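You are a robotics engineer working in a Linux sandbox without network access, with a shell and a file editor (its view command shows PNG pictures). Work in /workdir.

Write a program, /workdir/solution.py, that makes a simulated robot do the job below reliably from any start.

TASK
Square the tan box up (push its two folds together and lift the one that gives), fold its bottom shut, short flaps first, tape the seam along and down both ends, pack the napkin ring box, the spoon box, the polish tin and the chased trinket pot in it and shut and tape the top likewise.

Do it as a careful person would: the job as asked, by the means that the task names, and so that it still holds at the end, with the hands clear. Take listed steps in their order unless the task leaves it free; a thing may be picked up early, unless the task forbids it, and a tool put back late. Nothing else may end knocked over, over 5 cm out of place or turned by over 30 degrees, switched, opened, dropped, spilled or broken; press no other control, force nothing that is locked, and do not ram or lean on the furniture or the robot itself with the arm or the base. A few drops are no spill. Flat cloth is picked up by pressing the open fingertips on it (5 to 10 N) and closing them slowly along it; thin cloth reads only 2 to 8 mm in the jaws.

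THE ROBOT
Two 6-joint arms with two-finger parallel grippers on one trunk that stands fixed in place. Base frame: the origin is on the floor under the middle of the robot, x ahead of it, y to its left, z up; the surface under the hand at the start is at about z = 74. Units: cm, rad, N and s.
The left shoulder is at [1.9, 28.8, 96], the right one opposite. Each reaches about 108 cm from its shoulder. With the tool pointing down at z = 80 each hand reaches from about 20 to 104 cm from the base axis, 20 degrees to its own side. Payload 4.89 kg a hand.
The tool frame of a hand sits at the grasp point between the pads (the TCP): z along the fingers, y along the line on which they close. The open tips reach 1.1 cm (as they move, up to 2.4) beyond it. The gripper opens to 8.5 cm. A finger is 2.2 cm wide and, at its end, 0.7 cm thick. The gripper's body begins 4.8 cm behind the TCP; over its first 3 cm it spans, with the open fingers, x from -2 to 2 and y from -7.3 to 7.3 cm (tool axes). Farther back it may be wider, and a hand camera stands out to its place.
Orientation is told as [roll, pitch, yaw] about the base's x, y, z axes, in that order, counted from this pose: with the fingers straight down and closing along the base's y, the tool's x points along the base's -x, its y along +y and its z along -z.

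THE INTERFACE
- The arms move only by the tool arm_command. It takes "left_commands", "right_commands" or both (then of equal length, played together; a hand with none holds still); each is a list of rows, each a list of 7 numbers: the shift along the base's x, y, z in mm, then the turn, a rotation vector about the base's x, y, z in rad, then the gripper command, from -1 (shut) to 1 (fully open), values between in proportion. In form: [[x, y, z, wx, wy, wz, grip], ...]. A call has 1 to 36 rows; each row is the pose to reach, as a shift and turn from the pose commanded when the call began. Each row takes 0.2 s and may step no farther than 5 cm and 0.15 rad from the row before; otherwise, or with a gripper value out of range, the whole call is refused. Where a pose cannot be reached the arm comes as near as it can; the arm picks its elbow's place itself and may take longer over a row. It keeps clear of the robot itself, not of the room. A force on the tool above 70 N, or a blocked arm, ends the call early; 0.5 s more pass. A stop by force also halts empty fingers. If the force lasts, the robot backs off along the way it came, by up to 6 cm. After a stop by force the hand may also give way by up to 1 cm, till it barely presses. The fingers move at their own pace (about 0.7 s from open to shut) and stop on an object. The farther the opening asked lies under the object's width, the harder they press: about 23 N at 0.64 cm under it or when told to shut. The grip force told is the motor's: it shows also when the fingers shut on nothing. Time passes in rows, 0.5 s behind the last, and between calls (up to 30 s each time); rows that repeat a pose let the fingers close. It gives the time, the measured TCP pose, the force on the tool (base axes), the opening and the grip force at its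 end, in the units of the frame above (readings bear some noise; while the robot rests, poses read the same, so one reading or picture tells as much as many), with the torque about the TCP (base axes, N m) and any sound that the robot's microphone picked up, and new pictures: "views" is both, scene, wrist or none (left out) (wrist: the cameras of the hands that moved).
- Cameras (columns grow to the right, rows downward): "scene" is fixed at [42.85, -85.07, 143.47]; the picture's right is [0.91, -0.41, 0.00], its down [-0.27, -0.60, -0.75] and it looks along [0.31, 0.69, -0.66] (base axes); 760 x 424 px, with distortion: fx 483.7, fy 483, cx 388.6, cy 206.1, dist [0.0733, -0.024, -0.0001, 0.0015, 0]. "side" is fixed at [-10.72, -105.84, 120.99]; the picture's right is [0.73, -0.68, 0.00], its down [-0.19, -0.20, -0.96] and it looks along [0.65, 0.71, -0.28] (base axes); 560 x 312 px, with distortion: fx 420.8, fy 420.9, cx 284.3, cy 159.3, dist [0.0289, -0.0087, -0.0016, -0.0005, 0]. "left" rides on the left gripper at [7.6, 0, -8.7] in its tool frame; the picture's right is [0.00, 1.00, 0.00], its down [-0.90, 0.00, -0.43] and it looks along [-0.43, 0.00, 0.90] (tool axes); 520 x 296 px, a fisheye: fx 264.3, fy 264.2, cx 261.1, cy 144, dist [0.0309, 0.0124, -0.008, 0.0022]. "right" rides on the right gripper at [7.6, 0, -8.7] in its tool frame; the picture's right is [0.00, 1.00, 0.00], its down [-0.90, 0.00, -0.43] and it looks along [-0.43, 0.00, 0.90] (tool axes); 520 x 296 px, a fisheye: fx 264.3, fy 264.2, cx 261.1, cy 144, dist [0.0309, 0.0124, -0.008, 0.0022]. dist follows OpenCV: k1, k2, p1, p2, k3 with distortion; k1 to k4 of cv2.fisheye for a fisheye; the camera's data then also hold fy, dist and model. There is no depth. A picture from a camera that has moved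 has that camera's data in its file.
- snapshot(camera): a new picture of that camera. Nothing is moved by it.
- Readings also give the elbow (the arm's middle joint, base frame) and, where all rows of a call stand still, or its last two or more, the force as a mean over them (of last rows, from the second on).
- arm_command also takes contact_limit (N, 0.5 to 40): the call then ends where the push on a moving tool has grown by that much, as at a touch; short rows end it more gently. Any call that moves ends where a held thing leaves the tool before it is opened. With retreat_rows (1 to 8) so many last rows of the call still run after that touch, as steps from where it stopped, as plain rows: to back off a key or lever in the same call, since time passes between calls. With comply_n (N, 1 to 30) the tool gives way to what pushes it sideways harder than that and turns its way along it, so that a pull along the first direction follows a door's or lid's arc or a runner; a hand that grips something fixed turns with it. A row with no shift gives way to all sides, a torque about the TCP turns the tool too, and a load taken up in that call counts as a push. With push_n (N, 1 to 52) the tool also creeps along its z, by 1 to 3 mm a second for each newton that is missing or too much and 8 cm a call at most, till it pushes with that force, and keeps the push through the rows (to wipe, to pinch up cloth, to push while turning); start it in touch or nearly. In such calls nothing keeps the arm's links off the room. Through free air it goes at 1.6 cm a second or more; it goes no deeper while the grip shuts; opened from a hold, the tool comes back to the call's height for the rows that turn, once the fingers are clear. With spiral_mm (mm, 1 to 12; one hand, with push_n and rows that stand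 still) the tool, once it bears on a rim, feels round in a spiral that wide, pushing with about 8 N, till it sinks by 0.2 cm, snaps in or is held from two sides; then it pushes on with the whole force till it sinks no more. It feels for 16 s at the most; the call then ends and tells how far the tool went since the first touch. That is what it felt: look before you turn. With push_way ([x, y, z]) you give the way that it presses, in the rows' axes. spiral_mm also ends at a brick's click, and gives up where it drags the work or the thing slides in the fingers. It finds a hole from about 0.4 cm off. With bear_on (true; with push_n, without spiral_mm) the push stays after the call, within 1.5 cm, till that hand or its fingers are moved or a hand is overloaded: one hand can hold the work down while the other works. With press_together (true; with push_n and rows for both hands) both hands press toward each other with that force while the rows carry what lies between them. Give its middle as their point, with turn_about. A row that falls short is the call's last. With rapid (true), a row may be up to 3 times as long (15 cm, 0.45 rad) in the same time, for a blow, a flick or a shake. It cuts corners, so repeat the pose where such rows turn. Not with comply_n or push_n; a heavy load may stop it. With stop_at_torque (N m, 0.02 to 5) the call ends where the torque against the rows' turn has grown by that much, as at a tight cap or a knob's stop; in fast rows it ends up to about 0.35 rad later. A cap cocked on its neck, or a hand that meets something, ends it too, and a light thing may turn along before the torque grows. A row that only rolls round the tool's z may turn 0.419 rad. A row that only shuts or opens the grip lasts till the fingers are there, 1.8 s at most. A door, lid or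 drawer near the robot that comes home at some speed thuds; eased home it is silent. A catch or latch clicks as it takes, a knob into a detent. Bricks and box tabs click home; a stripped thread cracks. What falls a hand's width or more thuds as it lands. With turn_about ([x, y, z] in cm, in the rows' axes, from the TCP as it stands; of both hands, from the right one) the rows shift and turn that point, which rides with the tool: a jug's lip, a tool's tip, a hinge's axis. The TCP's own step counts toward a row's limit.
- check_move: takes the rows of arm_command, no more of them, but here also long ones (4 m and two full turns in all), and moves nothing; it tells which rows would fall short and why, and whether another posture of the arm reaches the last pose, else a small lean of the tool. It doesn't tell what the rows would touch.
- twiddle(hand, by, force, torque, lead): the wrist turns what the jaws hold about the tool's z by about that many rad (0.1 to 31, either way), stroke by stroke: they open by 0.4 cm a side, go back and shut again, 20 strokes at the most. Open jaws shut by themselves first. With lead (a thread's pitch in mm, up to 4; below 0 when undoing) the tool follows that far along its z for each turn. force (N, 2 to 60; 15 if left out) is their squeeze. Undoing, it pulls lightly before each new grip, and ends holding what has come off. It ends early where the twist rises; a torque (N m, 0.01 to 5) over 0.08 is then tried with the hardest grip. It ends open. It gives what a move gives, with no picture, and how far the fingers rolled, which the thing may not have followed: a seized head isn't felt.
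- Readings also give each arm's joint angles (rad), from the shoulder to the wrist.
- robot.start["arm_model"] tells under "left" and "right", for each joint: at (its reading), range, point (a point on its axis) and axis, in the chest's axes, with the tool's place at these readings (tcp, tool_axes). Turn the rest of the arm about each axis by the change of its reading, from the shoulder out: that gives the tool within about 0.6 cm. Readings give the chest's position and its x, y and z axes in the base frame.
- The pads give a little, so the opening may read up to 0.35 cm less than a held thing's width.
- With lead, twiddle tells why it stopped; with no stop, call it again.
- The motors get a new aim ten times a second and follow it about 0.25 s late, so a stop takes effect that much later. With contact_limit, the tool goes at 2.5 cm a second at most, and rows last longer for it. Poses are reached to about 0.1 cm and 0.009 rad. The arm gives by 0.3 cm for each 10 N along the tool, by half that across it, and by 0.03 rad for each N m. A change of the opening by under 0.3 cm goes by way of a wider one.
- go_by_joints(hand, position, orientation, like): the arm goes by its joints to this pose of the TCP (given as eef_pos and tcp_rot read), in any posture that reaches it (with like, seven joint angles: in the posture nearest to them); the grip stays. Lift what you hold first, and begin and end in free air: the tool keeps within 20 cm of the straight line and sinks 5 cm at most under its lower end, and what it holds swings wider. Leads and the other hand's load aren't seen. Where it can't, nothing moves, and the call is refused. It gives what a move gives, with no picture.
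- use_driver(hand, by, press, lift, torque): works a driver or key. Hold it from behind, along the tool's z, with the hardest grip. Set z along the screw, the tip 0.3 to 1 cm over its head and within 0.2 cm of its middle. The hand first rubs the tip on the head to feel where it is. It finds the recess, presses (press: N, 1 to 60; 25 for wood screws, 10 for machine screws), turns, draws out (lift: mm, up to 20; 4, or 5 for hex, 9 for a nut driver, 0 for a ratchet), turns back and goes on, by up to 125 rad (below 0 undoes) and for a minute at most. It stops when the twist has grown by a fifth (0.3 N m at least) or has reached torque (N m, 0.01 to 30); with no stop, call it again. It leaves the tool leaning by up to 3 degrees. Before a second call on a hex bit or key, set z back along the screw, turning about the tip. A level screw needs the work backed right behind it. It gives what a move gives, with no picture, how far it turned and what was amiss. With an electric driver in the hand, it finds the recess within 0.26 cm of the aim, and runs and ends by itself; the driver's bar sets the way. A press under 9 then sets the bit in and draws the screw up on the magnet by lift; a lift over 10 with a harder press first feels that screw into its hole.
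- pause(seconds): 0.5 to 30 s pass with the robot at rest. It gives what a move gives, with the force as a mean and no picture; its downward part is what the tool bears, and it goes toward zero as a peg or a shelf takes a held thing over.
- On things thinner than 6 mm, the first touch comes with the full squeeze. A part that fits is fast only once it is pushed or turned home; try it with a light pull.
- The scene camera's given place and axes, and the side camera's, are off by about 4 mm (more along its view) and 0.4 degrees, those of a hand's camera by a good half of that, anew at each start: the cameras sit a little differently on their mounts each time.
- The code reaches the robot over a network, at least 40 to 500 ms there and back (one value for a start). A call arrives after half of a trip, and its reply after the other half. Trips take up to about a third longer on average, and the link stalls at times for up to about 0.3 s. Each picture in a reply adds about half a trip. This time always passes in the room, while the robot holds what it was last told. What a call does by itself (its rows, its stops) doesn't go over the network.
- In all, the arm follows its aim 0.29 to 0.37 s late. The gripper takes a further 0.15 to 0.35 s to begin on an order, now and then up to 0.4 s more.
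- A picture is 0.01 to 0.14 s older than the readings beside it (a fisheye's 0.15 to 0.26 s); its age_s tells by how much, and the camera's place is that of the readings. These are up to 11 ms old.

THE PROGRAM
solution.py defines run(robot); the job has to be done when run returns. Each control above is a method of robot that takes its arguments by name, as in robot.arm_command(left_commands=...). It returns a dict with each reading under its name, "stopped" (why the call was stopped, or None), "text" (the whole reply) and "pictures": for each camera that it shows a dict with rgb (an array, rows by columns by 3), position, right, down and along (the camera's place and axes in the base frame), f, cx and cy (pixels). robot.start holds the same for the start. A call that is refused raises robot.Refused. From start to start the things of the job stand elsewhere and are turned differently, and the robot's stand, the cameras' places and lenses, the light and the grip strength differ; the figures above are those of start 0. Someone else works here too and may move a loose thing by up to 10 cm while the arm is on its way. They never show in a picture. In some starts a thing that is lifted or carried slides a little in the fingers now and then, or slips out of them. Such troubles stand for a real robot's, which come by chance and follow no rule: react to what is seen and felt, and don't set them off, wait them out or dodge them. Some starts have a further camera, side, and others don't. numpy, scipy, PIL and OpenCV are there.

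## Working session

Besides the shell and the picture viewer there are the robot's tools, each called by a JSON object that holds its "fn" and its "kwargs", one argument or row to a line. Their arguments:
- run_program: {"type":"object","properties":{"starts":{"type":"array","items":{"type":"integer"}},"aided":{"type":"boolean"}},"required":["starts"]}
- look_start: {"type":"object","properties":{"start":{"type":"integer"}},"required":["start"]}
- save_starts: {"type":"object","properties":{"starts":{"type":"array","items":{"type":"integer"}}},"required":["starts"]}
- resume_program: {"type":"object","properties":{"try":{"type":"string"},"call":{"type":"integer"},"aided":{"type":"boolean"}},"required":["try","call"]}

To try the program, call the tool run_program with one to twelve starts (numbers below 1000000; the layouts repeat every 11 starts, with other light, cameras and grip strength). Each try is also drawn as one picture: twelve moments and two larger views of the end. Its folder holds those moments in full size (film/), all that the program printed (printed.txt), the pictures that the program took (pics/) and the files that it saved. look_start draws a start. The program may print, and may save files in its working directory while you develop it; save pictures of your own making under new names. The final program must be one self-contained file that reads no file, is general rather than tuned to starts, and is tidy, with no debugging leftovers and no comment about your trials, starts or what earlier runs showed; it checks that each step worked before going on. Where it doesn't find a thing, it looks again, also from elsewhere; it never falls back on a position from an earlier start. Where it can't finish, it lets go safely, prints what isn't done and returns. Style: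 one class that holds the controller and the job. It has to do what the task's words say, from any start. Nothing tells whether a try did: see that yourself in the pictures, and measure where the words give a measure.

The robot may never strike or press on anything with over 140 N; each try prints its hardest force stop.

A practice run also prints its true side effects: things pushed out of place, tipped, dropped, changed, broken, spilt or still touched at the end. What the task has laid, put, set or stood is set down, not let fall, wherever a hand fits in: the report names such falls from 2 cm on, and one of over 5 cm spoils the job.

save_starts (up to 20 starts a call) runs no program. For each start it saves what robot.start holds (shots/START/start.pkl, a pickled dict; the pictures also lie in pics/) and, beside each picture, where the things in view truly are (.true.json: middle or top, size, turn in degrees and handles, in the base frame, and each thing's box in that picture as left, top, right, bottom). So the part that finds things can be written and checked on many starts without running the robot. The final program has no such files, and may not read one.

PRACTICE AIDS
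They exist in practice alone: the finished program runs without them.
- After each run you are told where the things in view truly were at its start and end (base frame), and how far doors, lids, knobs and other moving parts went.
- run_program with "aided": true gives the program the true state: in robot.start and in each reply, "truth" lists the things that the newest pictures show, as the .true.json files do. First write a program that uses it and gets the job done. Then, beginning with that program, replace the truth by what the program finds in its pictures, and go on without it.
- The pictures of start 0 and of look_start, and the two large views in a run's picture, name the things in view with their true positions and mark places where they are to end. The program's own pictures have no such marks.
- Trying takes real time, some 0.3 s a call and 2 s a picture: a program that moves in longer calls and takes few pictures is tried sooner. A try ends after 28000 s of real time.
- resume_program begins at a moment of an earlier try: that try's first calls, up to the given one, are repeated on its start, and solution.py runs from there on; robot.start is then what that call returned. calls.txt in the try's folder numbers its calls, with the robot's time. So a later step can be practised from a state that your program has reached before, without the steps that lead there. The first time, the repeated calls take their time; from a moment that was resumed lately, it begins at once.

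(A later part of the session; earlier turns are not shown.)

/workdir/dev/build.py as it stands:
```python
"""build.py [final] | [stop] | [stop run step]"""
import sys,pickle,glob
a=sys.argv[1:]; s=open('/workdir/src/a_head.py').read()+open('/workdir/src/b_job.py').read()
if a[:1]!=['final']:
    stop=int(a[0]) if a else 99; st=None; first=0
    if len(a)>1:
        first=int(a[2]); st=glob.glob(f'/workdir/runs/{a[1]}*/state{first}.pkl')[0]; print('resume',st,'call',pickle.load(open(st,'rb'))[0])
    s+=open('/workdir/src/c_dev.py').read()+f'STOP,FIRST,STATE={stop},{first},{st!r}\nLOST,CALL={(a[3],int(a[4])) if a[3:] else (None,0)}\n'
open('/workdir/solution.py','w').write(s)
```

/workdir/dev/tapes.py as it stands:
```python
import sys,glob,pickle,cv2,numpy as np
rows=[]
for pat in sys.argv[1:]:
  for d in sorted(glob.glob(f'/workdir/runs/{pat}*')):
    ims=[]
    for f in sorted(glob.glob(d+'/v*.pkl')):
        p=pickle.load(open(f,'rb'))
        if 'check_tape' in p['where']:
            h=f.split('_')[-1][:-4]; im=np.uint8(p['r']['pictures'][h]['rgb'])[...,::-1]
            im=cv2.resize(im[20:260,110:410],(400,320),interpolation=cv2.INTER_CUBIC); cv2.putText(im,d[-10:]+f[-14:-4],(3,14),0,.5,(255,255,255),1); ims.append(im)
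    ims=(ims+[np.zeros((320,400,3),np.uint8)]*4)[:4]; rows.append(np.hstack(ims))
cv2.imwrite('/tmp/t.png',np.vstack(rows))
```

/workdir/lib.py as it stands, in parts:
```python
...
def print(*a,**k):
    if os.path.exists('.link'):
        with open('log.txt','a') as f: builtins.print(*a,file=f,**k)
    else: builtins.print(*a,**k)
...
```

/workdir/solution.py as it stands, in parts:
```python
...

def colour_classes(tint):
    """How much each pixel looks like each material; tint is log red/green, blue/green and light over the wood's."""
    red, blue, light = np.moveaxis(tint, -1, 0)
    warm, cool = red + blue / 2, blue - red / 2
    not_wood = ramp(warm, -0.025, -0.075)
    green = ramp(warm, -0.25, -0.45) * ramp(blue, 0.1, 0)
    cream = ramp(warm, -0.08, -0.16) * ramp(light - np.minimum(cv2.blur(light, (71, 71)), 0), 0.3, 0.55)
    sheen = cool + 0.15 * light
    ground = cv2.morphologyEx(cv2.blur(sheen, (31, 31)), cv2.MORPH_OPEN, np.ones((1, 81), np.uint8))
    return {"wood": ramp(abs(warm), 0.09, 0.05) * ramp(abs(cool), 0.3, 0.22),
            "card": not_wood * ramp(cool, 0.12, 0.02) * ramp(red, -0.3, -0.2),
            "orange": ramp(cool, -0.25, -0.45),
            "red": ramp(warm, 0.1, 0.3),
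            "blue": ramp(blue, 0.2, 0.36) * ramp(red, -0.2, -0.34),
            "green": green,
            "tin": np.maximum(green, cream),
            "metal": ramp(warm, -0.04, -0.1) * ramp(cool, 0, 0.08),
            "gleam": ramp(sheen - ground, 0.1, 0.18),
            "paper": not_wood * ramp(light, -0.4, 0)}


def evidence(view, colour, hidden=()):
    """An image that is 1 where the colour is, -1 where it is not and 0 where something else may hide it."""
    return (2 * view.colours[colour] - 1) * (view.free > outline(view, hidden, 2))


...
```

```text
truly, at the start (base frame, cm): napkin ring box middle [79.1, 32.4, 76.2], turned 133.0 degrees; tan box inside top [71.5, -2.5, 81.8], turned -90.0 degrees; spoon box middle [65.6, 31.2, 75.3], turned 130.0 degrees; polish tin middle [75.6, 16.8, 75.5], turned 123.0 degrees; chased trinket pot middle [95.1, 10.9, 75.9], turned -151.0 degrees; tan box back bottom flap middle [67.1, -17.5, 75.1], turned to 0.0 degrees (shut 90.0, open 0.0); tan box right bottom flap middle [67.5, -21.0, 74.4], turned to -0.0 degrees (shut 90.0, open 0.0); tan box front bottom flap middle [67.1, -2.5, 74.2], turned to 0.0 degrees (shut 90.0, open 0.0); tan box left bottom flap middle [67.5, 1.0, 74.8], turned to 0.0 degrees (shut 90.0, open 0.0); tan box back wall middle [76.5, -17.5, 75.1], turned to 178.0 degrees (shut 90.0, open 0.0); tan box right wall middle [76.5, -21.0, 74.4], turned to 2.0 degrees (shut 90.0, open 0.0); tan box left wall middle [76.5, 1.0, 74.8], turned to 2.0 degrees (shut 90.0, open 0.0); tan box back top flap middle [85.9, -17.5, 75.1], turned to 0.0 degrees (shut 90.0, open 0.0); tan box right top flap middle [85.5, -21.0, 74.4], turned to -0.0 degrees (shut 90.0, open 0.0); tan box front top flap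 middle [85.9, -2.5, 74.2], turned to 0.0 degrees (shut 90.0, open 0.0)
truly, at the end (base frame, cm): tan box middle [77.7, -3.7, 79.7], turned -38.0 degrees; napkin ring box middle [71.2, -12.4, 76.9], turned -39.0 degrees; tan box inside top [73.0, -9.7, 74.8], turned -38.0 degrees; spoon box middle [76.8, -9.3, 76.0], turned 141.0 degrees; polish tin middle [69.4, -4.2, 76.2], turned -82.0 degrees; chased trinket pot middle [77.4, -16.9, 76.6], turned -176.0 degrees; tan box left top flap middle [67.3, -5.2, 84.8], turned to 91.6 degrees (shut 90.0, open 0.0); tan box right top flap middle [78.8, -14.4, 84.9], turned to 90.8 degrees (shut 90.0, open 0.0); tan box left wall middle [64.3, -2.8, 79.7], turned to 88.8 degrees (shut 90.0, open 0.0); tan box front top flap middle [75.4, -6.7, 85.3], turned to 90.4 degrees (shut 90.0, open 0.0); tan box back top flap middle [70.8, -12.9, 85.3], turned to 90.2 degrees (shut 90.0, open 0.0); tan box right wall middle [81.8, -16.8, 79.7], turned to 88.8 degrees (shut 90.0, open 0.0); blue tape gun middle [78.2, -44.0, 76.9], turned 9.0 degrees; tan box back wall middle [68.4, -15.9, 79.7], turned to 91.2 degrees (shut 90.0, open 0.0); tan box left bottom flap middle [67.3, -5.2, 74.5], turned to 89.7 degrees (shut 90.0, open 0.0); tan box right bottom flap middle [78.8, -14.4, 74.5], turned to 89.7 degrees (shut 90.0, open 0.0)
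truly, parts that move: tan box back bottom flap turns from 90 (shut) to 0 (open) degrees: 0 at the start, 0 to 90.6 on the way, 90 at the end; tan box right bottom flap turns from 90 (shut) to 0 (open) degrees: -0 at the start, -0 to 157.9 on the way, 89.7 at the end; tan box front bottom flap turns from 90 (shut) to 0 (open) degrees: 0 at the start, -0.1 to 90.7 on the way, 90 at the end; tan box left bottom flap turns from 90 (shut) to 0 (open) degrees: 0 at the start, 0 to 160.9 on the way, 89.7 at the end; tan box back wall turns from 90 (shut) to 0 (open) degrees: 178 at the start, 45 to 178 on the way, 91.2 at the end; tan box right wall turns from 90 (shut) to 0 (open) degrees: 2 at the start, 2 to 135 on the way, 88.8 at the end; tan box left wall turns from 90 (shut) to 0 (open) degrees: 2 at the start, 2 to 135 on the way, 88.8 at the end; tan box back top flap turns from 90 (shut) to 0 (open) degrees: 0 at the start, 0 to 90.4 on the way, 90.2 at the end
The box is packed, and taped at the bottom and the top.

start 63: the program ran to its end; ended at 977 s after 398 calls; force stops 0; side effects: none; picture: runs/053_start63/film.png
truly, at the start (base frame, cm): napkin ring box middle [102.1, -3.0, 76.2], turned -158.0 degrees; tan box inside top [70.9, -20.7, 81.8], turned -94.0 degrees; spoon box middle [88.2, 7.2, 75.3], turned 161.0 degrees; polish tin middle [71.3, 4.8, 75.5], turned -92.0 degrees; chased trinket pot middle [85.9, -3.5, 75.9], turned 14.0 degrees; tan box back bottom flap middle [65.3, -35.3, 75.1], turned to 0.0 degrees (shut 90.0, open 0.0); tan box right bottom flap middle [65.5, -38.8, 74.4], turned to -0.0 degrees (shut 90.0, open 0.0); tan box back wall middle [74.7, -36.0, 75.1], turned to 178.0 degrees (shut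 90.0, open 0.0); tan box right wall middle [74.4, -39.5, 74.4], turned to 2.0 degrees (shut 90.0, open 0.0); tan box front bottom flap middle [66.4, -20.4, 74.2], turned to 0.0 degrees (shut 90.0, open 0.0); tan box back top flap middle [84.0, -36.7, 75.1], turned to 0.0 degrees (shut 90.0, open 0.0); tan box right top flap middle [83.4, -40.2, 74.4], turned to -0.0 degrees (shut 90.0, open 0.0); tan box left bottom flap middle [67.1, -16.9, 74.8], turned to 0.0 degrees (shut 90.0, open 0.0); tan box left wall middle [76.1, -17.6, 74.8], turned to 2.0 degrees (shut 90.0, open 0.0); tan box front top flap middle [85.2, -21.8, 74.2], turned to 0.0 degrees (shut 90.0, open 0.0); tan box left top flap middle [85.0, -18.2, 74.8], turned to 0.0 degrees (shut 90.0, open 0.0)
truly, at the end (base frame, cm): tan box middle [78.4, -4.8, 79.7], turned -38.0 degrees; napkin ring box middle [70.4, -13.4, 76.9], turned 142.0 degrees; tan box inside top [73.7, -10.8, 74.8], turned -38.0 degrees; spoon box middle [76.8, -10.1, 76.0], turned 142.0 degrees; polish tin middle [69.0, -4.3, 76.2], turned 65.0 degrees; chased trinket pot middle [78.1, -17.9, 76.6], turned 7.0 degrees; tan box left top flap middle [68.0, -6.4, 84.9], turned to 90.2 degrees (shut 90.0, open 0.0); tan box right top flap middle [79.6, -15.4, 84.9], turned to 90.1 degrees (shut 90.0, open 0.0); tan box left wall middle [64.9, -4.1, 79.7], turned to 89.4 degrees (shut 90.0, open 0.0); tan box front top flap middle [76.1, -7.8, 85.3], turned to 90.3 degrees (shut 90.0, open 0.0); tan box back top flap middle [71.4, -14.0, 85.3], turned to 90.2 degrees (shut 90.0, open 0.0); tan box right wall middle [82.6, -17.7, 79.7], turned to 89.4 degrees (shut 90.0, open 0.0); tan box back wall middle [69.1, -17.0, 79.7],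 turned to 90.6 degrees (shut 90.0, open 0.0); tan box left bottom flap middle [67.9, -6.4, 74.5], turned to 89.7 degrees (shut 90.0, open 0.0); leaflet middle [107.4, -34.2, 87.3], turned -88.0 degrees; tan box right bottom flap middle [79.6, -15.4, 74.5], turned to 89.7 degrees (shut 90.0, open 0.0)
truly, parts that move: tan box back bottom flap turns from 90 (shut) to 0 (open) degrees: 0 at the start, 0 to 90.7 on the way, 90 at the end; tan box right bottom flap turns from 90 (shut) to 0 (open) degrees: -0 at the start, -0 to 160.1 on the way, 89.7 at the end; tan box back wall turns from 90 (shut) to 0 (open) degrees: 178 at the start, 45 to 178 on the way, 90.6 at the end; tan box right wall turns from 90 (shut) to 0 (open) degrees: 2 at the start, 2 to 135 on the way, 89.4 at the end; tan box front bottom flap turns from 90 (shut) to 0 (open) degrees: 0 at the start, -0.2 to 90.6 on the way, 90 at the end; tan box back top flap turns from 90 (shut) to 0 (open) degrees: 0 at the start, 0 to 90.3 on the way, 90.2 at the end; tan box right top flap turns from 90 (shut) to 0 (open) degrees: -0 at the start, -0 to 146.3 on the way, 90.1 at the end; tan box left bottom flap turns from 90 (shut) to 0 (open) degrees: 0 at the start, 0 to 153.2 on the way, 89.7 at the end
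The box is packed, and taped at the bottom and the top.

start 64: the program ran to its end; ended at 896 s after 366 calls; force stops 0; side effects: none; picture: runs/053_start64/film.png
truly, at the start (base frame, cm): napkin ring box middle [92.8, 5.6, 76.2], turned -109.0 degrees; tan box inside top [76.5, -12.5, 81.8], turned -90.0 degrees; spoon box middle [73.9, 26.4, 75.3], turned 142.0 degrees; polish tin middle [85.1, 23.8, 75.5], turned 87.0 degrees; chased trinket pot middle [72.3, 2.1, 75.9], turned 171.0 degrees; tan box back bottom flap middle [72.1, -27.5, 75.1], turned to 0.0 degrees (shut 90.0, open 0.0); tan box right bottom flap middle [72.5, -31.0, 74.4], turned to -0.0 degrees (shut 90.0, open 0.0); tan box back wall middle [81.5, -27.5, 75.1], turned to 178.0 degrees (shut 90.0, open 0.0); tan box right wall middle [81.5, -31.0, 74.4], turned to 2.0 degrees (shut 90.0, open 0.0); tan box front bottom flap middle [72.1, -12.5, 74.2], turned to 0.0 degrees (shut 90.0, open 0.0); tan box left bottom flap middle [72.5, -9.0, 74.8], turned to 0.0 degrees (shut 90.0, open 0.0); tan box back top flap middle [90.9, -27.5, 75.1], turned to 0.0 degrees (shut 90.0, open 0.0); tan box left wall middle [81.5, -9.0, 74.8], turned to 2.0 degrees (shut 90.0, open 0.0); tan box right top flap middle [90.5, -31.0, 74.4], turned to -0.0 degrees (shut 90.0, open 0.0); tan box front top flap middle [90.9, -12.5, 74.2], turned to 0.0 degrees (shut 90.0, open 0.0); blue tape gun middle [83.9, -53.6, 76.9], turned 10.0 degrees
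truly, at the end (base frame, cm): tan box middle [79.0, -4.8, 79.7], turned -37.0 degrees; napkin ring box middle [71.7, -12.8, 76.9], turned 144.0 degrees; tan box inside top [74.4, -10.9, 74.8], turned -37.0 degrees; spoon box middle [76.7, -8.8, 76.0], turned 142.0 degrees; polish tin middle [69.1, -4.0, 76.2], turned -133.0 degrees; chased trinket pot middle [78.4, -17.7, 76.6], turned 150.0 degrees; tan box left top flap middle [68.4, -6.4, 84.8], turned to 91.4 degrees (shut 90.0, open 0.0); tan box right top flap middle [80.2, -15.2, 84.9], turned to 90.5 degrees (shut 90.0, open 0.0); tan box left wall middle [65.4, -4.0, 79.7], turned to 91.0 degrees (shut 90.0, open 0.0); tan box back top flap middle [71.8, -13.8, 85.3], turned to 90.2 degrees (shut 90.0, open 0.0); tan box front top flap middle [76.7, -7.8, 85.3], turned to 90.3 degrees (shut 90.0, open 0.0); tan box right wall middle [83.1, -17.6, 79.7], turned to 91.0 degrees (shut 90.0, open 0.0); tan box back wall middle [69.5, -16.8, 79.7], turned to 89.0 degrees (shut 90.0, open 0.0); tan box left bottom flap middle [68.4, -6.4, 74.5], turned to 89.7 degrees (shut 90.0, open 0.0); blue tape gun middle [83.8, -53.3, 76.9], turned 10.0 degrees; tan box right bottom flap middle [80.2, -15.2, 74.5], turned to 89.7 degrees (shut 90.0, open 0.0)
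truly, parts that move: tan box back bottom flap turns from 90 (shut) to 0 (open) degrees: 0 at the start, 0 to 90.7 on the way, 90 at the end; tan box right bottom flap turns from 90 (shut) to 0 (open) degrees: -0 at the start, -0 to 154.8 on the way, 89.7 at the end; tan box back wall turns from 90 (shut) to 0 (open) degrees: 178 at the start, 45 to 178 on the way, 89 at the end; tan box right wall turns from 90 (shut) to 0 (open) degrees: 2 at the start, 2 to 135 on the way, 91 at the end; tan box front bottom flap turns from 90 (shut) to 0 (open) degrees: 0 at the start, -0.1 to 90.5 on the way, 90 at the end; tan box left bottom flap turns from 90 (shut) to 0 (open) degrees: 0 at the start, 0 to 164.2 on the way, 89.7 at the end; tan box back top flap turns from 90 (shut) to 0 (open) degrees: 0 at the start, -0.2 to 90.4 on the way, 90.2 at the end; tan box left wall turns from 90 (shut) to 0 (open) degrees: 2 at the start, 2 to 135 on the way, 91 at the end
Trying again, because the spoon box slipped out of the fingers.
The box is packed, and taped at the bottom and the top.

start 65: the program ran to its end; ended at 810 s after 332 calls; force stops 0; side effects: none; picture: runs/053_start65/film.png
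truly, at the start (base frame, cm): tan box middle [79.2, -6.0, 74.2], turned -75.0 degrees; napkin ring box middle [96.1, 35.7, 76.2], turned 145.0 degrees; tan box inside top [74.4, -7.3, 81.8], turned -75.0 degrees; spoon box middle [78.9, 12.0, 75.3], turned 179.0 degrees; polish tin middle [77.0, 41.2, 75.5], turned -23.0 degrees; chased trinket pot middle [87.7, 20.8, 75.9], turned 177.0 degrees; tan box front bottom flap middle [70.1, -8.4, 74.2], turned to 0.0 degrees (shut 90.0, open 0.0); tan box back bottom flap middle [74.1, -22.9, 75.1], turned to 0.0 degrees (shut 90.0, open 0.0); tan box left bottom flap middle [69.6, -4.9, 74.8], turned to 0.0 degrees (shut 90.0, open 0.0); tan box right bottom flap middle [75.4, -26.2, 74.4], turned to -0.0 degrees (shut 90.0, open 0.0); tan box back wall middle [83.1, -20.4, 75.1], turned to 178.0 degrees (shut 90.0, open 0.0); tan box left wall middle [78.2, -2.6, 74.8], turned to 2.0 degrees (shut 90.0, open 0.0); tan box right wall middle [84.1, -23.8, 74.4], turned to 2.0 degrees (shut 90.0, open 0.0)
truly, at the end (base frame, cm): tan box middle [78.4, -4.7, 79.7], turned -37.0 degrees; napkin ring box middle [70.5, -13.4, 76.9], turned 143.0 degrees; tan box inside top [73.8, -10.8, 74.8], turned -37.0 degrees; spoon box middle [77.5, -10.1, 76.0], turned 138.0 degrees; polish tin middle [68.7, -4.5, 76.2], turned 104.0 degrees; chased trinket pot middle [77.9, -18.0, 76.6], turned 133.0 degrees; tan box left top flap middle [67.9, -6.4, 84.8], turned to 91.0 degrees (shut 90.0, open 0.0); tan box right top flap middle [79.6, -15.2, 84.9], turned to 90.9 degrees (shut 90.0, open 0.0); tan box left wall middle [64.8, -4.1, 79.7], turned to 90.1 degrees (shut 90.0, open 0.0); tan box back top flap middle [71.4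, -13.9, 85.3], turned to 90.3 degrees (shut 90.0, open 0.0); tan box front top flap middle [76.1, -7.7, 85.3], turned to 90.4 degrees (shut 90.0, open 0.0); tan box right wall middle [82.7, -17.5, 79.7], turned to 90.1 degrees (shut 90.0, open 0.0); blue tape gun middle [81.8, -47.2, 76.9], turned 26.0 degrees; tan box back wall middle [69.1, -16.9, 79.7], turned to 89.9 degrees (shut 90.0, open 0.0); tan box left bottom flap middle [67.9, -6.4, 74.5], turned to 89.7 degrees (shut 90.0, open 0.0); tan box right bottom flap middle [79.6, -15.2, 74.5], turned to 89.7 degrees (shut 90.0, open 0.0)
truly, parts that move: tan box front bottom flap turns from 90 (shut) to 0 (open) degrees: 0 at the start, -0.2 to 90.7 on the way, 90 at the end; tan box back bottom flap turns from 90 (shut) to 0 (open) degrees: 0 at the start, 0 to 90.7 on the way, 90 at the end; tan box left bottom flap turns from 90 (shut) to 0 (open) degrees: 0 at the start, 0 to 160.2 on the way, 89.7 at the end; tan box right bottom flap turns from 90 (shut) to 0 (open) degrees: -0 at the start, -0 to 153.8 on the way, 89.7 at the end; tan box back wall turns from 90 (shut) to 0 (open) degrees: 178 at the start, 45 to 178 on the way, 89.9 at the end; tan box left wall turns from 90 (shut) to 0 (open) degrees: 2 at the start, 2 to 135 on the way, 90.1 at the end; tan box right wall turns from 90 (shut) to 0 (open) degrees: 2 at the start, 2 to 135 on the way, 90.1 at the end; tan box left top flap turns from 90 (shut) to 0 (open) degrees: 0 at the start, 0 to 151.1 on the way, 91 at the end
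The box is packed, and taped at the bottom and the top.

start 66: the program ran to its end; ended at 980 s after 397 calls; force stops 0; side effects: none; picture: runs/053_start66/film.png
truly, at the start (base frame, cm): tan box middle [86.0, -28.5, 74.2], turned -118.0 degrees; napkin ring box middle [66.2, -5.4, 76.2], turned 68.0 degrees; tan box inside top [81.6, -26.2, 81.8], turned -118.0 degrees; spoon box middle [86.0, -3.7, 75.3], turned -119.0 degrees; polish tin middle [73.1, 17.5, 75.5], turned 70.0 degrees; chased trinket pot middle [85.9, 13.8, 75.9], turned -24.0 degrees; tan box back bottom flap middle [70.7, -37.3, 75.1], turned to 0.0 degrees (shut 90.0, open 0.0); tan box right bottom flap middle [69.3, -40.6, 74.4], turned to -0.0 degrees (shut 90.0, open 0.0); tan box back wall middle [78.9, -41.8, 75.1], turned to 178.0 degrees (shut 90.0, open 0.0); tan box right wall middle [77.3, -44.9, 74.4], turned to 2.0 degrees (shut 90.0, open 0.0); tan box front bottom flap middle [77.7, -24.1, 74.2], turned to 0.0 degrees (shut 90.0, open 0.0); tan box left bottom flap middle [79.7, -21.2, 74.8], turned to 0.0 degrees (shut 90.0, open 0.0); tan box back top flap middle [87.2, -46.2, 75.1], turned to 0.0 degrees (shut 90.0, open 0.0); tan box right top flap middle [85.2, -49.1, 74.4], turned to -0.0 degrees (shut 90.0, open 0.0); tan box left wall middle [87.6, -25.4, 74.8], turned to 2.0 degrees (shut 90.0, open 0.0); tan box front top flap middle [94.3, -32.9, 74.2], turned to 0.0 degrees (shut 90.0, open 0.0)
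truly, at the end (base frame, cm): tan box middle [77.8, -4.9, 79.7], turned -38.0 degrees; napkin ring box middle [69.9, -13.8, 76.9], turned 143.0 degrees; tan box inside top [73.1, -10.9, 74.8], turned -38.0 degrees; spoon box middle [76.9, -10.2, 76.0], turned 142.0 degrees; polish tin middle [68.6, -4.5, 76.2], turned -133.0 degrees; chased trinket pot middle [77.6, -17.7, 76.6], turned -64.0 degrees; tan box left top flap middle [67.3, -6.3, 84.8], turned to 91.7 degrees (shut 90.0, open 0.0); tan box right top flap middle [78.9, -15.4, 84.8], turned to 91.5 degrees (shut 90.0, open 0.0); tan box left wall middle [64.3, -4.0, 79.7], turned to 89.9 degrees (shut 90.0, open 0.0); tan box front top flap middle [75.5, -7.9, 85.3], turned to 90.4 degrees (shut 90.0, open 0.0); tan box back top flap middle [70.7, -13.9, 85.3], turned to 90.3 degrees (shut 90.0, open 0.0); tan box right wall middle [81.8, -17.8, 79.7], turned to 89.9 degrees (shut 90.0, open 0.0); tan box back wall middle [68.3, -16.9, 79.7], turned to 90.1 degrees (shut 90.0, open 0.0); tan box left bottom flap middle [67.3, -6.3, 74.5], turned to 89.7 degrees (shut 90.0, open 0.0); tan box right bottom flap middle [78.9, -15.4, 74.5], turned to 89.7 degrees (shut 90.0, open 0.0); tan box front bottom flap middle [75.5, -7.9, 74.2], turned to 90.0 degrees (shut 90.0, open 0.0)
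truly, parts that move: tan box back bottom flap turns from 90 (shut) to 0 (open) degrees: 0 at the start, 0 to 90.7 on the way, 90 at the end; tan box right bottom flap turns from 90 (shut) to 0 (open) degrees: -0 at the start, -0 to 160 on the way, 89.7 at the end; tan box back wall turns from 90 (shut) to 0 (open) degrees: 178 at the start, 45 to 178 on the way, 90.1 at the end; tan box right wall turns from 90 (shut) to 0 (open) degrees: 2 at the start, 2 to 135 on the way, 89.9 at the end; tan box front bottom flap turns from 90 (shut) to 0 (open) degrees: 0 at the start, -0.1 to 90.7 on the way, 90 at the end; tan box left bottom flap turns from 90 (shut) to 0 (open) degrees: 0 at the start, 0 to 154.7 on the way, 89.7 at the end; tan box back top flap turns from 90 (shut) to 0 (open) degrees: 0 at the start, -0.4 to 90.5 on the way, 90.3 at the end; tan box right top flap turns from 90 (shut) to 0 (open) degrees: -0 at the start, -0 to 146.4 on the way, 91.5 at the end
Trying again, because the tape gun slipped out of the fingers.
The box is packed, and taped at the bottom and the top.
```

```bash
cd /workdir; for s in 56 61 66 64; do echo "## $s"; grep -B5 -A12 "TROUBLE" runs/053_start$s/log.txt | cut -c1-190; done; python3 dev/tapes.py 053
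```

```text
## 56
123 [310] tape/lay_tape/take_gun r [ 81.  -60.6  81.6] F[0 0 1] g4.5
124 [313] tape/lay_tape/take_gun r [ 81.1 -60.5  77.3] F[ 0  0 -1] g4.5
125 [316] tape/lay_tape/take_gun r [ 81.2 -60.5  77.2] F[-1  0  0] g2.2
   GRIP [ 4.11  0.16  0.69 44.  ] True
127 [318] tape/lay_tape/carry_gun r [ 80.5 -58.6  85.2] F[ 0 -1  0] g0.0 stopped in row 9 (right hand): the held thing left the tool; the commanded pose is now the measured one
!!! TROUBLE the tape gun slipped out of the fingers
128 [320] back_off l [65.4 -4.  97.4] F[ 0 -1  2] g6.6
129 [322] back_off r [ 77.8 -59.1  88.2] F[0 0 0] g0.0
130 [328] back_off/travel l [ 52.   16.1 119. ] F[0 0 0] g8.5 r [ 51.9 -42.2 119. ] F[-1  0  1] g8.5
131 [331] take_stock/find_box/travel l [ 61.2   7.6 117. ] F[0 0 0] g8.5 r [ 61.3 -29.4 117.4] F[0 0 0] g8.5
   SEE tan box [72.59 -9.52 51.89 -0.75 88.   88.   56.79 54.76] c=0.95 
134 [335] take_stock/find_gun/travel r [ 51.7 -41.5 118.9] F[0 0 0] g8.5
   SEE tape gun [ 75.47 -59.68 -15.51   0.  ] c=0.81 
=== step 7 tape the bottom (call 135) 00:22:36
136 [338] tape/lay_tape/travel l [ 65.9  -4.6 102. ] F[0 0 1] g6.5
137 [341] tape/lay_tape l [66.1 -4.6 95.5] F[-1  2  7] g6.7
138 [343] tape/lay_tape/press l [66.1 -4.6 95. ] F[ 0  0 10] g6.7
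139 [344] tape/lay_tape/press/bear l [66.1 -4.6 94.7] F[ 0  0 15] g6.8
## 61
## 66
324 [815] tape/lay_tape/take_gun r [ 86.2 -70.2  81.7] F[0 1 1] g4.5
325 [818] tape/lay_tape/take_gun r [ 86.3 -70.1  77. ] F[0 0 0] g4.5
326 [820] tape/lay_tape/take_gun r [ 86.3 -70.1  77. ] F[0 0 0] g2.2
   GRIP [ 4.69  0.16  0.04 44.  ] True
328 [822] tape/lay_tape/carry_gun r [ 84.3 -66.   85.1] F[ 0 -1  0] g0.0 stopped in row 9 (right hand): the held thing left the tool; the commanded pose is now the measured one
!!! TROUBLE the tape gun slipped out of the fingers
329 [825] back_off l [66.6 -5.6 91.3] F[1 0 0] g6.5
330 [827] back_off r [ 81.9 -67.2  87.9] F[0 0 1] g0.0
331 [832] back_off/travel l [ 51.9  16.  118.7] F[0 0 0] g8.5 r [ 51.8 -42.  119.2] F[-1  0  0] g8.5
332 [836] take_stock/find_box/travel l [ 60.4   7.6 117.2] F[0 0 0] g8.5 r [ 60.2 -28.9 117.6] F[0 0 0] g8.5
   SEE tan box [ 73.29 -10.9   51.37   0.    88.    88.    60.14  59.68] c=0.93 
335 [840] take_stock/find_gun/travel r [ 52.  -42.1 118.9] F[-1  0  0] g8.5
   SEE tape gun [ 80.74 -73.07  25.07   0.  ] c=0.82 
=== step 16 tape the top (call 336) 00:34:26
337 [843] tape/lay_tape/travel l [67.  -6.1 94.3] F[ 0  1 -1] g6.5
338 [847] tape/lay_tape l [67.  -5.8 87.8] F[ 1 -1  8] g6.5
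339 [848] tape/lay_tape/press l [66.9 -5.8 87.4] F[ 2 -2 10] g6.6
340 [850] tape/lay_tape/press/bear l [67.  -5.8 87.3] F[ 2 -3 17] g6.7
## 64
209 [504] pack/pick/follow l [74.7 26.  82.4] F[0 1 0] g6.4
210 [507] pack/pick/follow l [74.1 26.4 76.9] F[0 1 0] g6.4
211 [510] pack/pick/follow l [74.1 26.4 76.9] F[0 0 0] g4.4
212 [511] pack/pick/follow l [74.1 26.4 78.9] F[-1 -1 -1] g4.4
213 [514] pack l [ 74.2  22.8 101.1] F[0 2 0] g0.0 heard: thud stopped in row 11 (left hand): the held thing left the tool; the commanded pose is now the measured one
!!! TROUBLE the spoon box slipped out of the fingers
214 [515] back_off l [ 74.5  22.3 105. ] F[-1  1  0] g0.0
215 [519] back_off/travel l [ 51.8  16.  119.1] F[0 0 0] g8.5 r [ 51.8 -42.1 118.9] F[-1  1  1] g8.5
216 [522] take_stock/find_box/travel l [ 61.5  11.8 117.5] F[0 0 0] g8.5 r [ 61.6 -24.9 117.6] F[0 0 0] g8.5
   SEE tan box [74.33 -6.74 -0.22  0.    6.28  3.47  2.68  1.97] c=0.95 
219 [525] take_stock/find_item/look_into_box/travel l [ 74.2  -6.5 102.5] F[0 0 0] g8.5
   SEE spoon box [ 45. -95.   0.] c=0.00 
   SEE chased trinket pot [ 71.26 -14.17   0.  ] c=0.94 
221 [530] take_stock/find_item/travel l [ 52.  16. 119.] F[0 0 0] g8.5
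   SEE napkin ring box [92.03 18.03 39.67] c=0.94 
   SEE spoon box [ 74.45  26.37 142.83] c=0.89 
   SEE polish tin [84.84 23.82  0.  ] c=0.90 
=== step 11 pack the spoon box (call 222) 00:27:48
```

View /tmp/t.png

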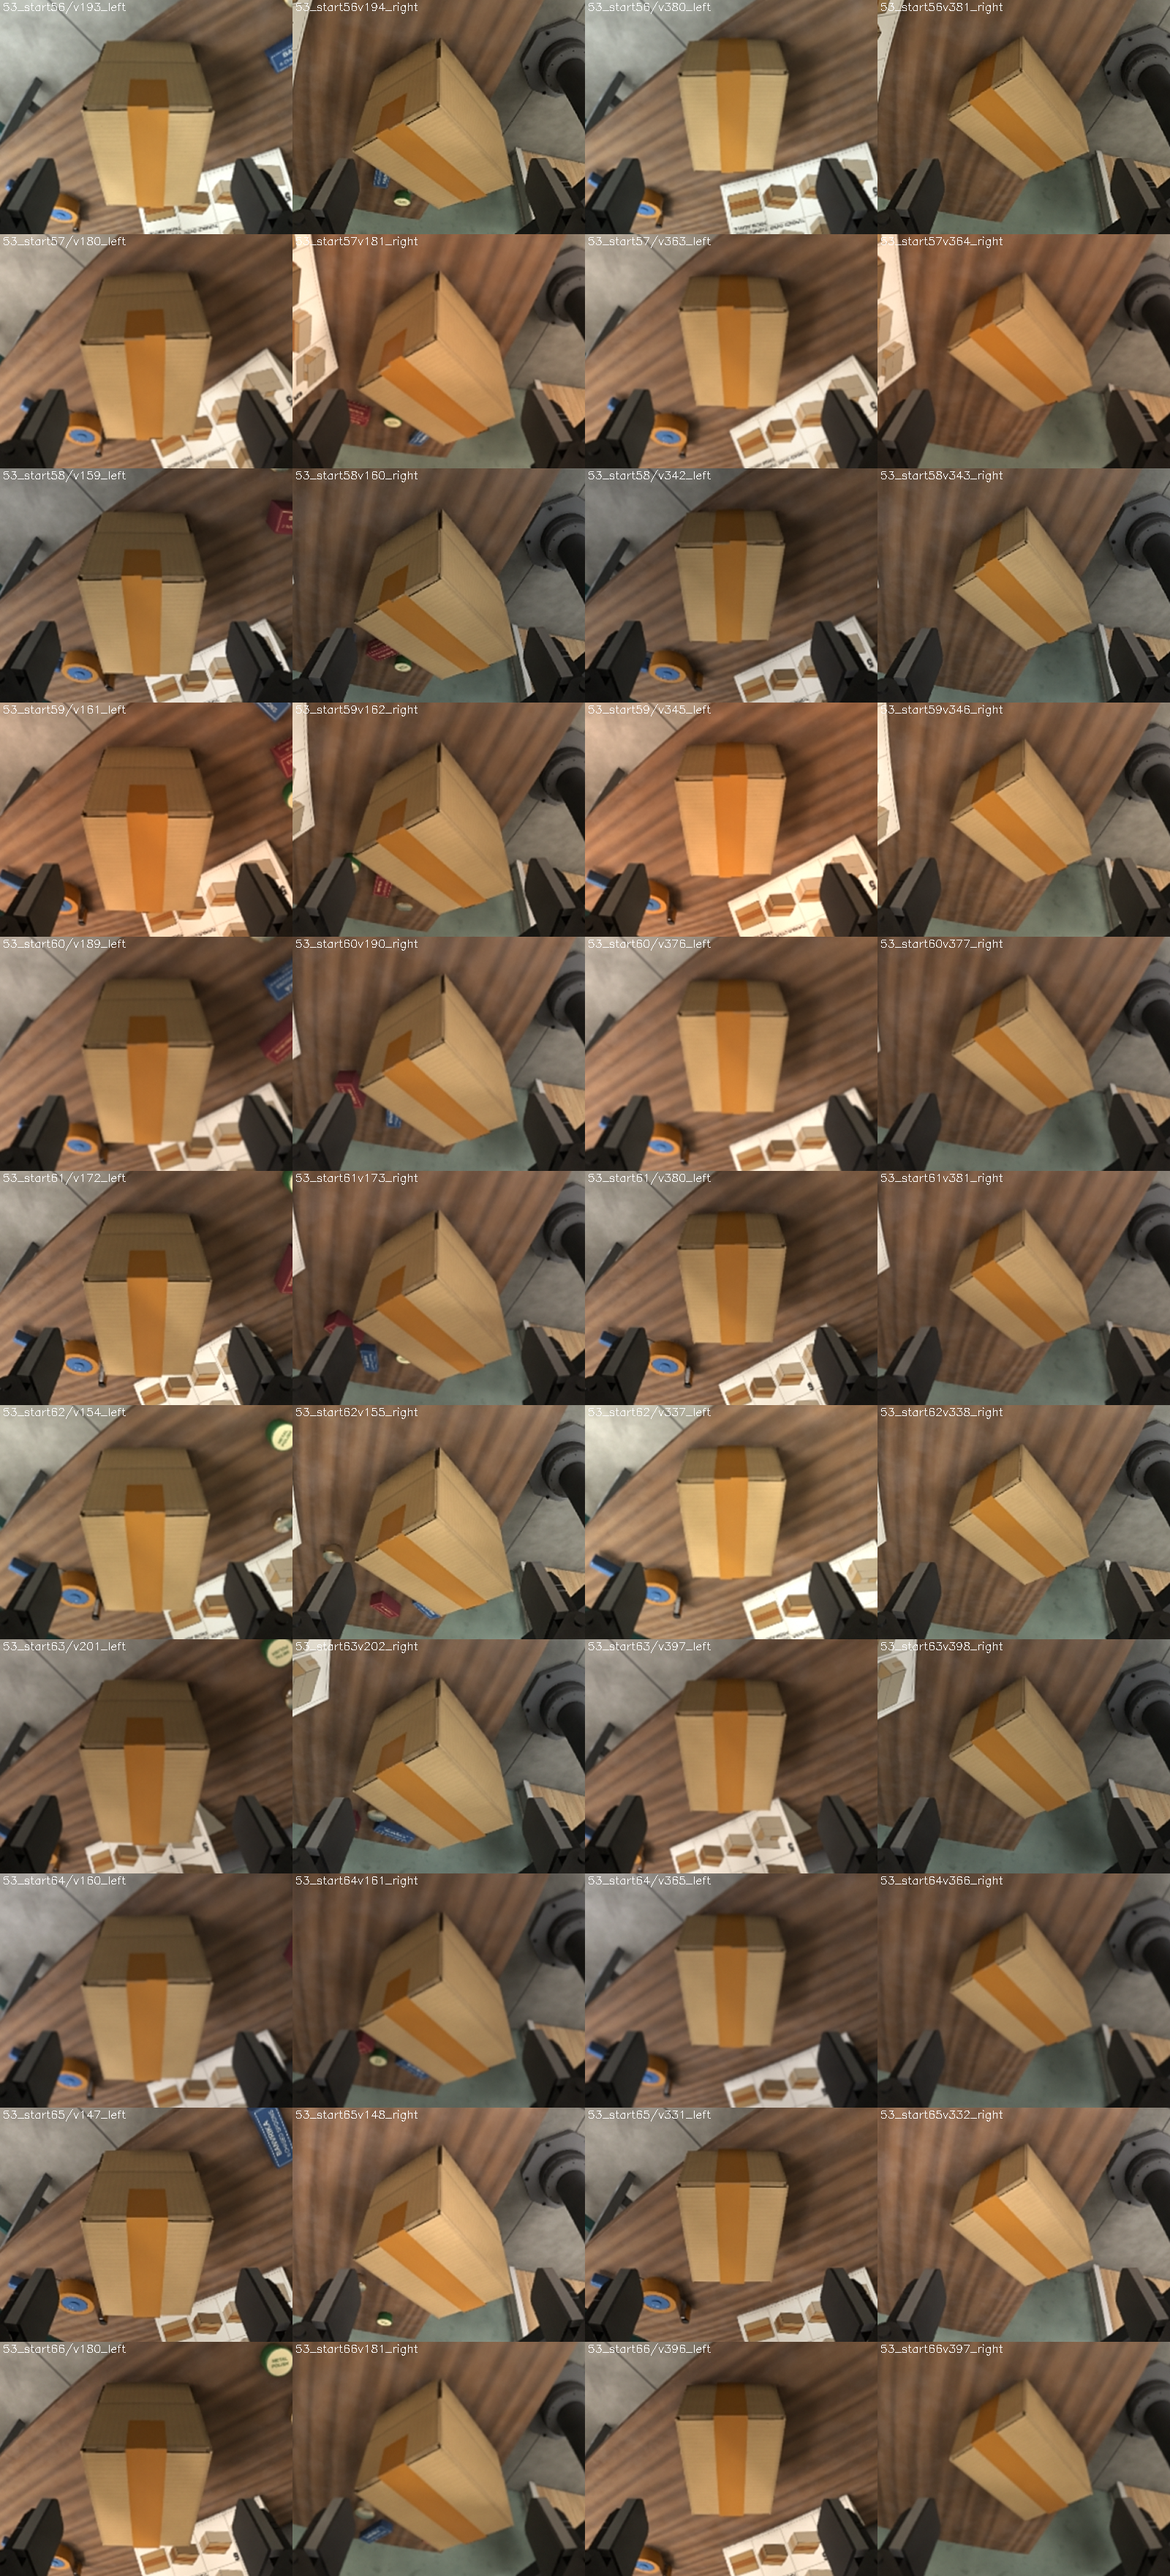

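```bash
cd /workdir && grep -B4 -A40 "left the tool" runs/053_start61/log.txt | cut -c1-170; python3 dev/sum.py 053 | grep -v "lift_fold\|SEE tan bo" | cut -c1-200; for d in runs/053_*; do awk -v d=$d '/push_folds\/find_box/{getline; print $(NF-1)}' $d/log.txt ; done | tr '\n' ' '
```

```text
339 [853] tape/lay_tape/roll r [54.4  7.2 96. ] F[-4  3 -4] g2.2
340 [855] tape/lay_tape/roll r [55.8  6.1 97.2] F[-7  5 -3] g2.2 heard: snap
341 [858] tape/lay_tape r [ 62.2   1.2 108.2] F[ 0  0 -4] g2.2
342 [860] tape/lay_tape l [77.3 -0.8 90.7] F[0 0 0] g0.0
343 [864] tape/return_gun/put_gun_back r [ 89.2 -20.2 110.1] F[0 1 1] g0.0 stopped in row 11 (right hand): the held thing left the tool; the commanded pose is now the mea
345 [866] tape/back_off l [77.3 -0.7 94.8] F[ 0 -1  0] g0.0
346 [872] tape/back_off/travel l [ 51.9  16.1 119.1] F[-1  0  0] g8.5 r [ 51.9 -42.  119.2] F[0 0 0] g8.5
347 [875] tape/take_stock/find_box/travel l [ 60.4  11.2 117.5] F[0 0 0] g8.5 r [ 60.4 -25.5 117.7] F[0 1 0] g8.5
   SEE tan box [73.08 -6.87 51.66  0.   90.   90.   90.   90.  ] c=0.93 
350 [879] tape/take_stock/find_gun/travel r [ 51.9 -42.  119.1] F[ 0 -1  0] g8.5
   SEE tape gun [ 97.69 -52.22 110.35 -90.  ] c=0.82 
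352 [884] tape/return_gun/take_gun/travel r [ 94.1 -42.3  92.2] F[0 0 0] g8.5
   SEE tape gun [ 98.21 -52.8  107.37 -90.  ] c=0.82 
354 [886] tape/return_gun/take_gun r [ 95.1 -42.8  86.6] F[ 0  0 -1] g8.5
355 [889] tape/return_gun/take_gun r [ 95.1 -42.8  82.1] F[1 0 0] g8.5
356 [891] tape/return_gun/take_gun r [ 95.1 -42.8  82.2] F[0 0 0] g5.4
357 [898] tape/return_gun/take_gun/right_gun r [ 73.4 -47.4  85.6] F[ 0  0 -3] g5.4
358 [901] tape/return_gun/take_gun/right_gun r [ 73.5 -47.4  82.1] F[ 0  0 -4] g5.4
359 [903] tape/return_gun/take_gun/right_gun/let_go_of_gun r [ 73.5 -47.4  82.1] F[ 0  0 -1] g8.5
360 [905] tape/return_gun/take_gun/right_gun/let_go_of_gun r [ 76.4 -52.5  90.1] F[0 0 0] g8.5
361 [911] tape/return_gun/take_gun/right_gun/find_gun/travel r [ 51.9 -42.  119.2] F[0 0 0] g8.5
   SEE tape gun [ 65.48 -55.57   8.6    0.  ] c=0.79 
363 [918] tape/return_gun/take_gun/travel r [ 69.8 -54.9  87.2] F[0 0 0] g7.0
   SEE tape gun [ 65.81 -55.41   8.39   0.  ] c=0.93 
365 [920] tape/return_gun/take_gun r [ 70.1 -54.8  81.8] F[ 0 -1  1] g4.6
366 [923] tape/return_gun/take_gun r [ 70.2 -54.8  77.3] F[0 1 0] g4.6
367 [925] tape/return_gun/take_gun r [ 70.2 -54.8  77.3] F[0 0 0] g2.2
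   GRIP [ 4.25  0.    0.92 44.  ] True
370 [939] tape/return_gun/put_gun_back/carry_gun r [ 77.1 -44.4  82.8] F[ 0  0 -4] g2.2
371 [941] tape/return_gun/put_gun_back r [ 77.1 -44.4  78.8] F[ 0  0 -4] g2.2
372 [942] tape/return_gun/put_gun_back r [ 77.1 -44.4  77.4] F[-1  0  0] g2.2
373 [944] tape/return_gun/put_gun_back/let_go_of_gun r [ 77.1 -44.4  77.3] F[0 0 0] g5.2
374 [946] tape/return_gun/put_gun_back/let_go_of_gun r [ 77.1 -44.4  87.3] F[0 0 0] g5.2
   SEE tape gun [ 72.79 -45.46  14.52   0.  ] c=0.93 
376 [954] tape/find_box/travel l [ 60.2  11.4 117.6] F[0 0 0] g8.5 r [ 60.3 -25.2 117.5] F[0 0 0] g8.5
   SEE tan box [73.07 -6.95 51.65  0.   90.   90.   90.   90.  ] c=0.93 
379 [958] tape/check_tape/travel l [ 57.2   5.6 109.7] F[0 0 0] g8.5 r [ 79.7 -29.1 110. ] F[0 0 0] g8.5
053_start56 steps 0:3 1:30 2:26 3:13 4:11 5:10 6:21 7:21 7:59 8:20 9:11 10:17 11:16 12:16 13:17 14:10 15:21 16:57
     127 [318] tape/lay_tape/carry_gun r [ 80.5 -58.6 85.2] F[ 0 -1 0] g0.0 stopped in row 9 (right hand): the held thing left the tool; the commanded pose is now the measured
     !!! TROUBLE the tape gun slipped out of the fingers
053_start57 steps 0:3 1:30 2:35 3:14 4:10 5:10 6:20 7:59 8:17 9:11 10:17 11:16 12:17 13:17 14:10 15:21 16:55
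053_start58 steps 0:3 1:20 2:25 3:13 4:11 5:10 6:20 7:58 8:18 9:10 10:17 11:16 12:17 13:17 14:10 15:21 16:55
053_start59 steps 0:3 1:20 2:25 3:12 4:10 5:10 6:20 7:62 8:17 9:10 10:17 11:16 12:16 13:18 14:10 15:21 16:57
053_start60 steps 0:3 1:40 2:34 3:14 4:10 5:10 6:20 7:59 8:18 9:11 10:17 11:17 12:17 13:17 14:10 15:20 16:58
053_start61 steps 0:3 1:30 2:26 3:12 4:10 5:10 6:20 7:62 8:17 9:10 10:17 11:16 12:16 13:17 14:10 15:20 16:83
     343 [864] tape/return_gun/put_gun_back r [ 89.2 -20.2 110.1] F[0 1 1] g0.0 stopped in row 11 (right hand): the held thing left the tool; the commanded pose is now the mea
053_start62 steps 0:3 1:10 2:26 3:13 4:11 5:10 6:21 7:61 8:17 9:10 10:17 11:17 12:16 13:17 14:10 15:20 16:57
053_start63 steps 0:3 1:59 2:25 3:13 4:11 5:10 6:20 7:61 8:18 9:11 10:17 11:25 12:17 13:18 14:10 15:20 16:58
     25 [59] clear_bench/park/pick/slide/follow l [100.5 -3. 80.7] F[1 1 2] g0.0 stopped in row 28 (left hand): TOUCH
053_start64 steps 0:3 1:20 2:25 3:13 4:10 5:10 6:20 7:60 8:17 9:11 10:17 11:16 11:17 12:17 13:18 14:10 15:21 16:59
     213 [514] pack l [ 74.2 22.8 101.1] F[0 2 0] g0.0 heard: thud stopped in row 11 (left hand): the held thing left the tool; the commanded pose is now the measured one
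     !!! TROUBLE the spoon box slipped out of the fingers
     219 SEE spoon  [ 45. -95.   0.] c=0.0 err=0.0 tilt None
053_start65 steps 0:3 1:10 2:25 3:13 4:10 5:10 6:20 7:57 8:18 9:10 10:17 11:16 12:17 13:17 14:10 15:20 16:57
053_start66 steps 0:3 1:30 2:34 3:13 4:10 5:10 6:20 7:61 8:18 9:11 10:26 11:16 12:16 13:17 14:10 15:21 16:20 16:59
     264 SEE spoon  [76.3 -9.5 92.8] c=0.57 err=0.0 tilt None
     328 [822] tape/lay_tape/carry_gun r [ 84.3 -66. 85.1] F[ 0 -1 0] g0.0 stopped in row 9 (right hand): the held thing left the tool; the commanded pose is now the measured 
     !!! TROUBLE the tape gun slipped out of the fingers
27.51] 30.73] 33.54] ] 32.94] 32.29] 32.73] 32.04] 30.16] 32.65] 26.52] 
```

```bash
cd /workdir && python3 dev/build.py final && python3 - <<'EOF'
import ast,re,collections
s=open('solution.py').read(); t=ast.parse(s)
names=collections.Counter(re.findall(r'[A-Za-z_]\w*',s))
defs=[n.name for n in ast.walk(t) if isinstance(n,(ast.FunctionDef,ast.ClassDef))]
consts=[x.id for n in t.body if isinstance(n,ast.Assign) for tg in n.targets for x in ast.walk(tg) if isinstance(x,ast.Name)]
imps=[a.asname or a.name for n in t.body if isinstance(n,(ast.Import,ast.ImportFrom)) for a in n.names]
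print('unused',[n for n in defs+consts+imps if names[n]<2])
for f in ast.walk(t):
    if isinstance(f,ast.FunctionDef):
        st={x.id for x in ast.walk(f) if isinstance(x,ast.Name) and isinstance(x.ctx,ast.Store)}|{a.arg for a in f.args.args}
        ld={x.id for x in ast.walk(f) if isinstance(x,ast.Name) and isinstance(x.ctx,ast.Load)}
        if st-ld-{'_'}: print(f.name,st-ld-{'_'})
for i,l in enumerate(s.split('\n'),1):
    if len(l)>120: print(i,len(l),l.strip())
print([ (f.name,f.end_lineno-f.lineno+1) for f in ast.walk(t) if isinstance(f,ast.FunctionDef) and f.end_lineno-f.lineno>27])
for k in re.findall(r'"(\w+)": ',s[s.index('def colour_classes'):s.index('def evidence')]): print(k,s.count('"%s"'%k),end='; ')
print(len(s.split('\n')))
EOF
```

```text
unused ['__init__']
gun_face {'self'}
overviews {'self'}
clamp {'self'}
flap_pusher {'self'}
481 121 count = max(max(np.linalg.norm(goal[hand].at - now[hand].at) / step, sweeps[hand][1] / spin) for hand in now)
529 127 return {hand: within_reach(hand, shifted(pose, Z * max(self.ceiling() - pose.at[2], 0))) for hand, pose in way.items()}
686 125 eyes = {LEFT: [(42, 16, 125), (50, 34, 120), (36, -2, 128)], RIGHT: [(42, -42, 125), (50, -58, 120), (36, -46, 128)]}
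765 128 walls = [block((HALF_WIDE, 30), (-30, 30), (0, LOW_RIM + FLAP)), block((-30, 30), (HALF_LONG, 30), (0, LOW_RIM + FLAP))]
773 121 """The best (yaw, pitch, roll, shift) for an item, or None. To go into the box the hand needs a certain pitch."""
867 121 self.follow(path[2::-1] if self.inside(place) else [shifted(pose, Z * 2)], shut=True, step=1, spin=5)
1155 125 return {hand: self.flap_pusher(facing(-90 * side, pitch), out * side, middle + out * side * offset, fold, radius)
1323 121 poses = [self.gun_pose(point(self.gun_home, GUN_HEIGHT), turn(Z, self.gun_home[2] + skew)) for skew in GUN_SKEWS]
1403 123 self.move({RIGHT: shifted(self.aim[RIGHT], along * 2.5)}, {RIGHT: self.upright_gun(far + along * 2.5 + Z * 3, 10)},
1448 122 choices.append((place, self.approach(place, Pose(edge + lean @ (upright.at - edge), lean @ upright.axes, 0))))
1449 121 return next(((place, path) for place, path in choices if clearance(self.standing([rim], place)[0], solids) > -0.2
[('pick', 36), ('lay_tape', 61)]
wood 2; card 4; orange 3; red 2; blue 4; green 1; tin 2; metal 3; gleam 2; paper 2; 1556
```

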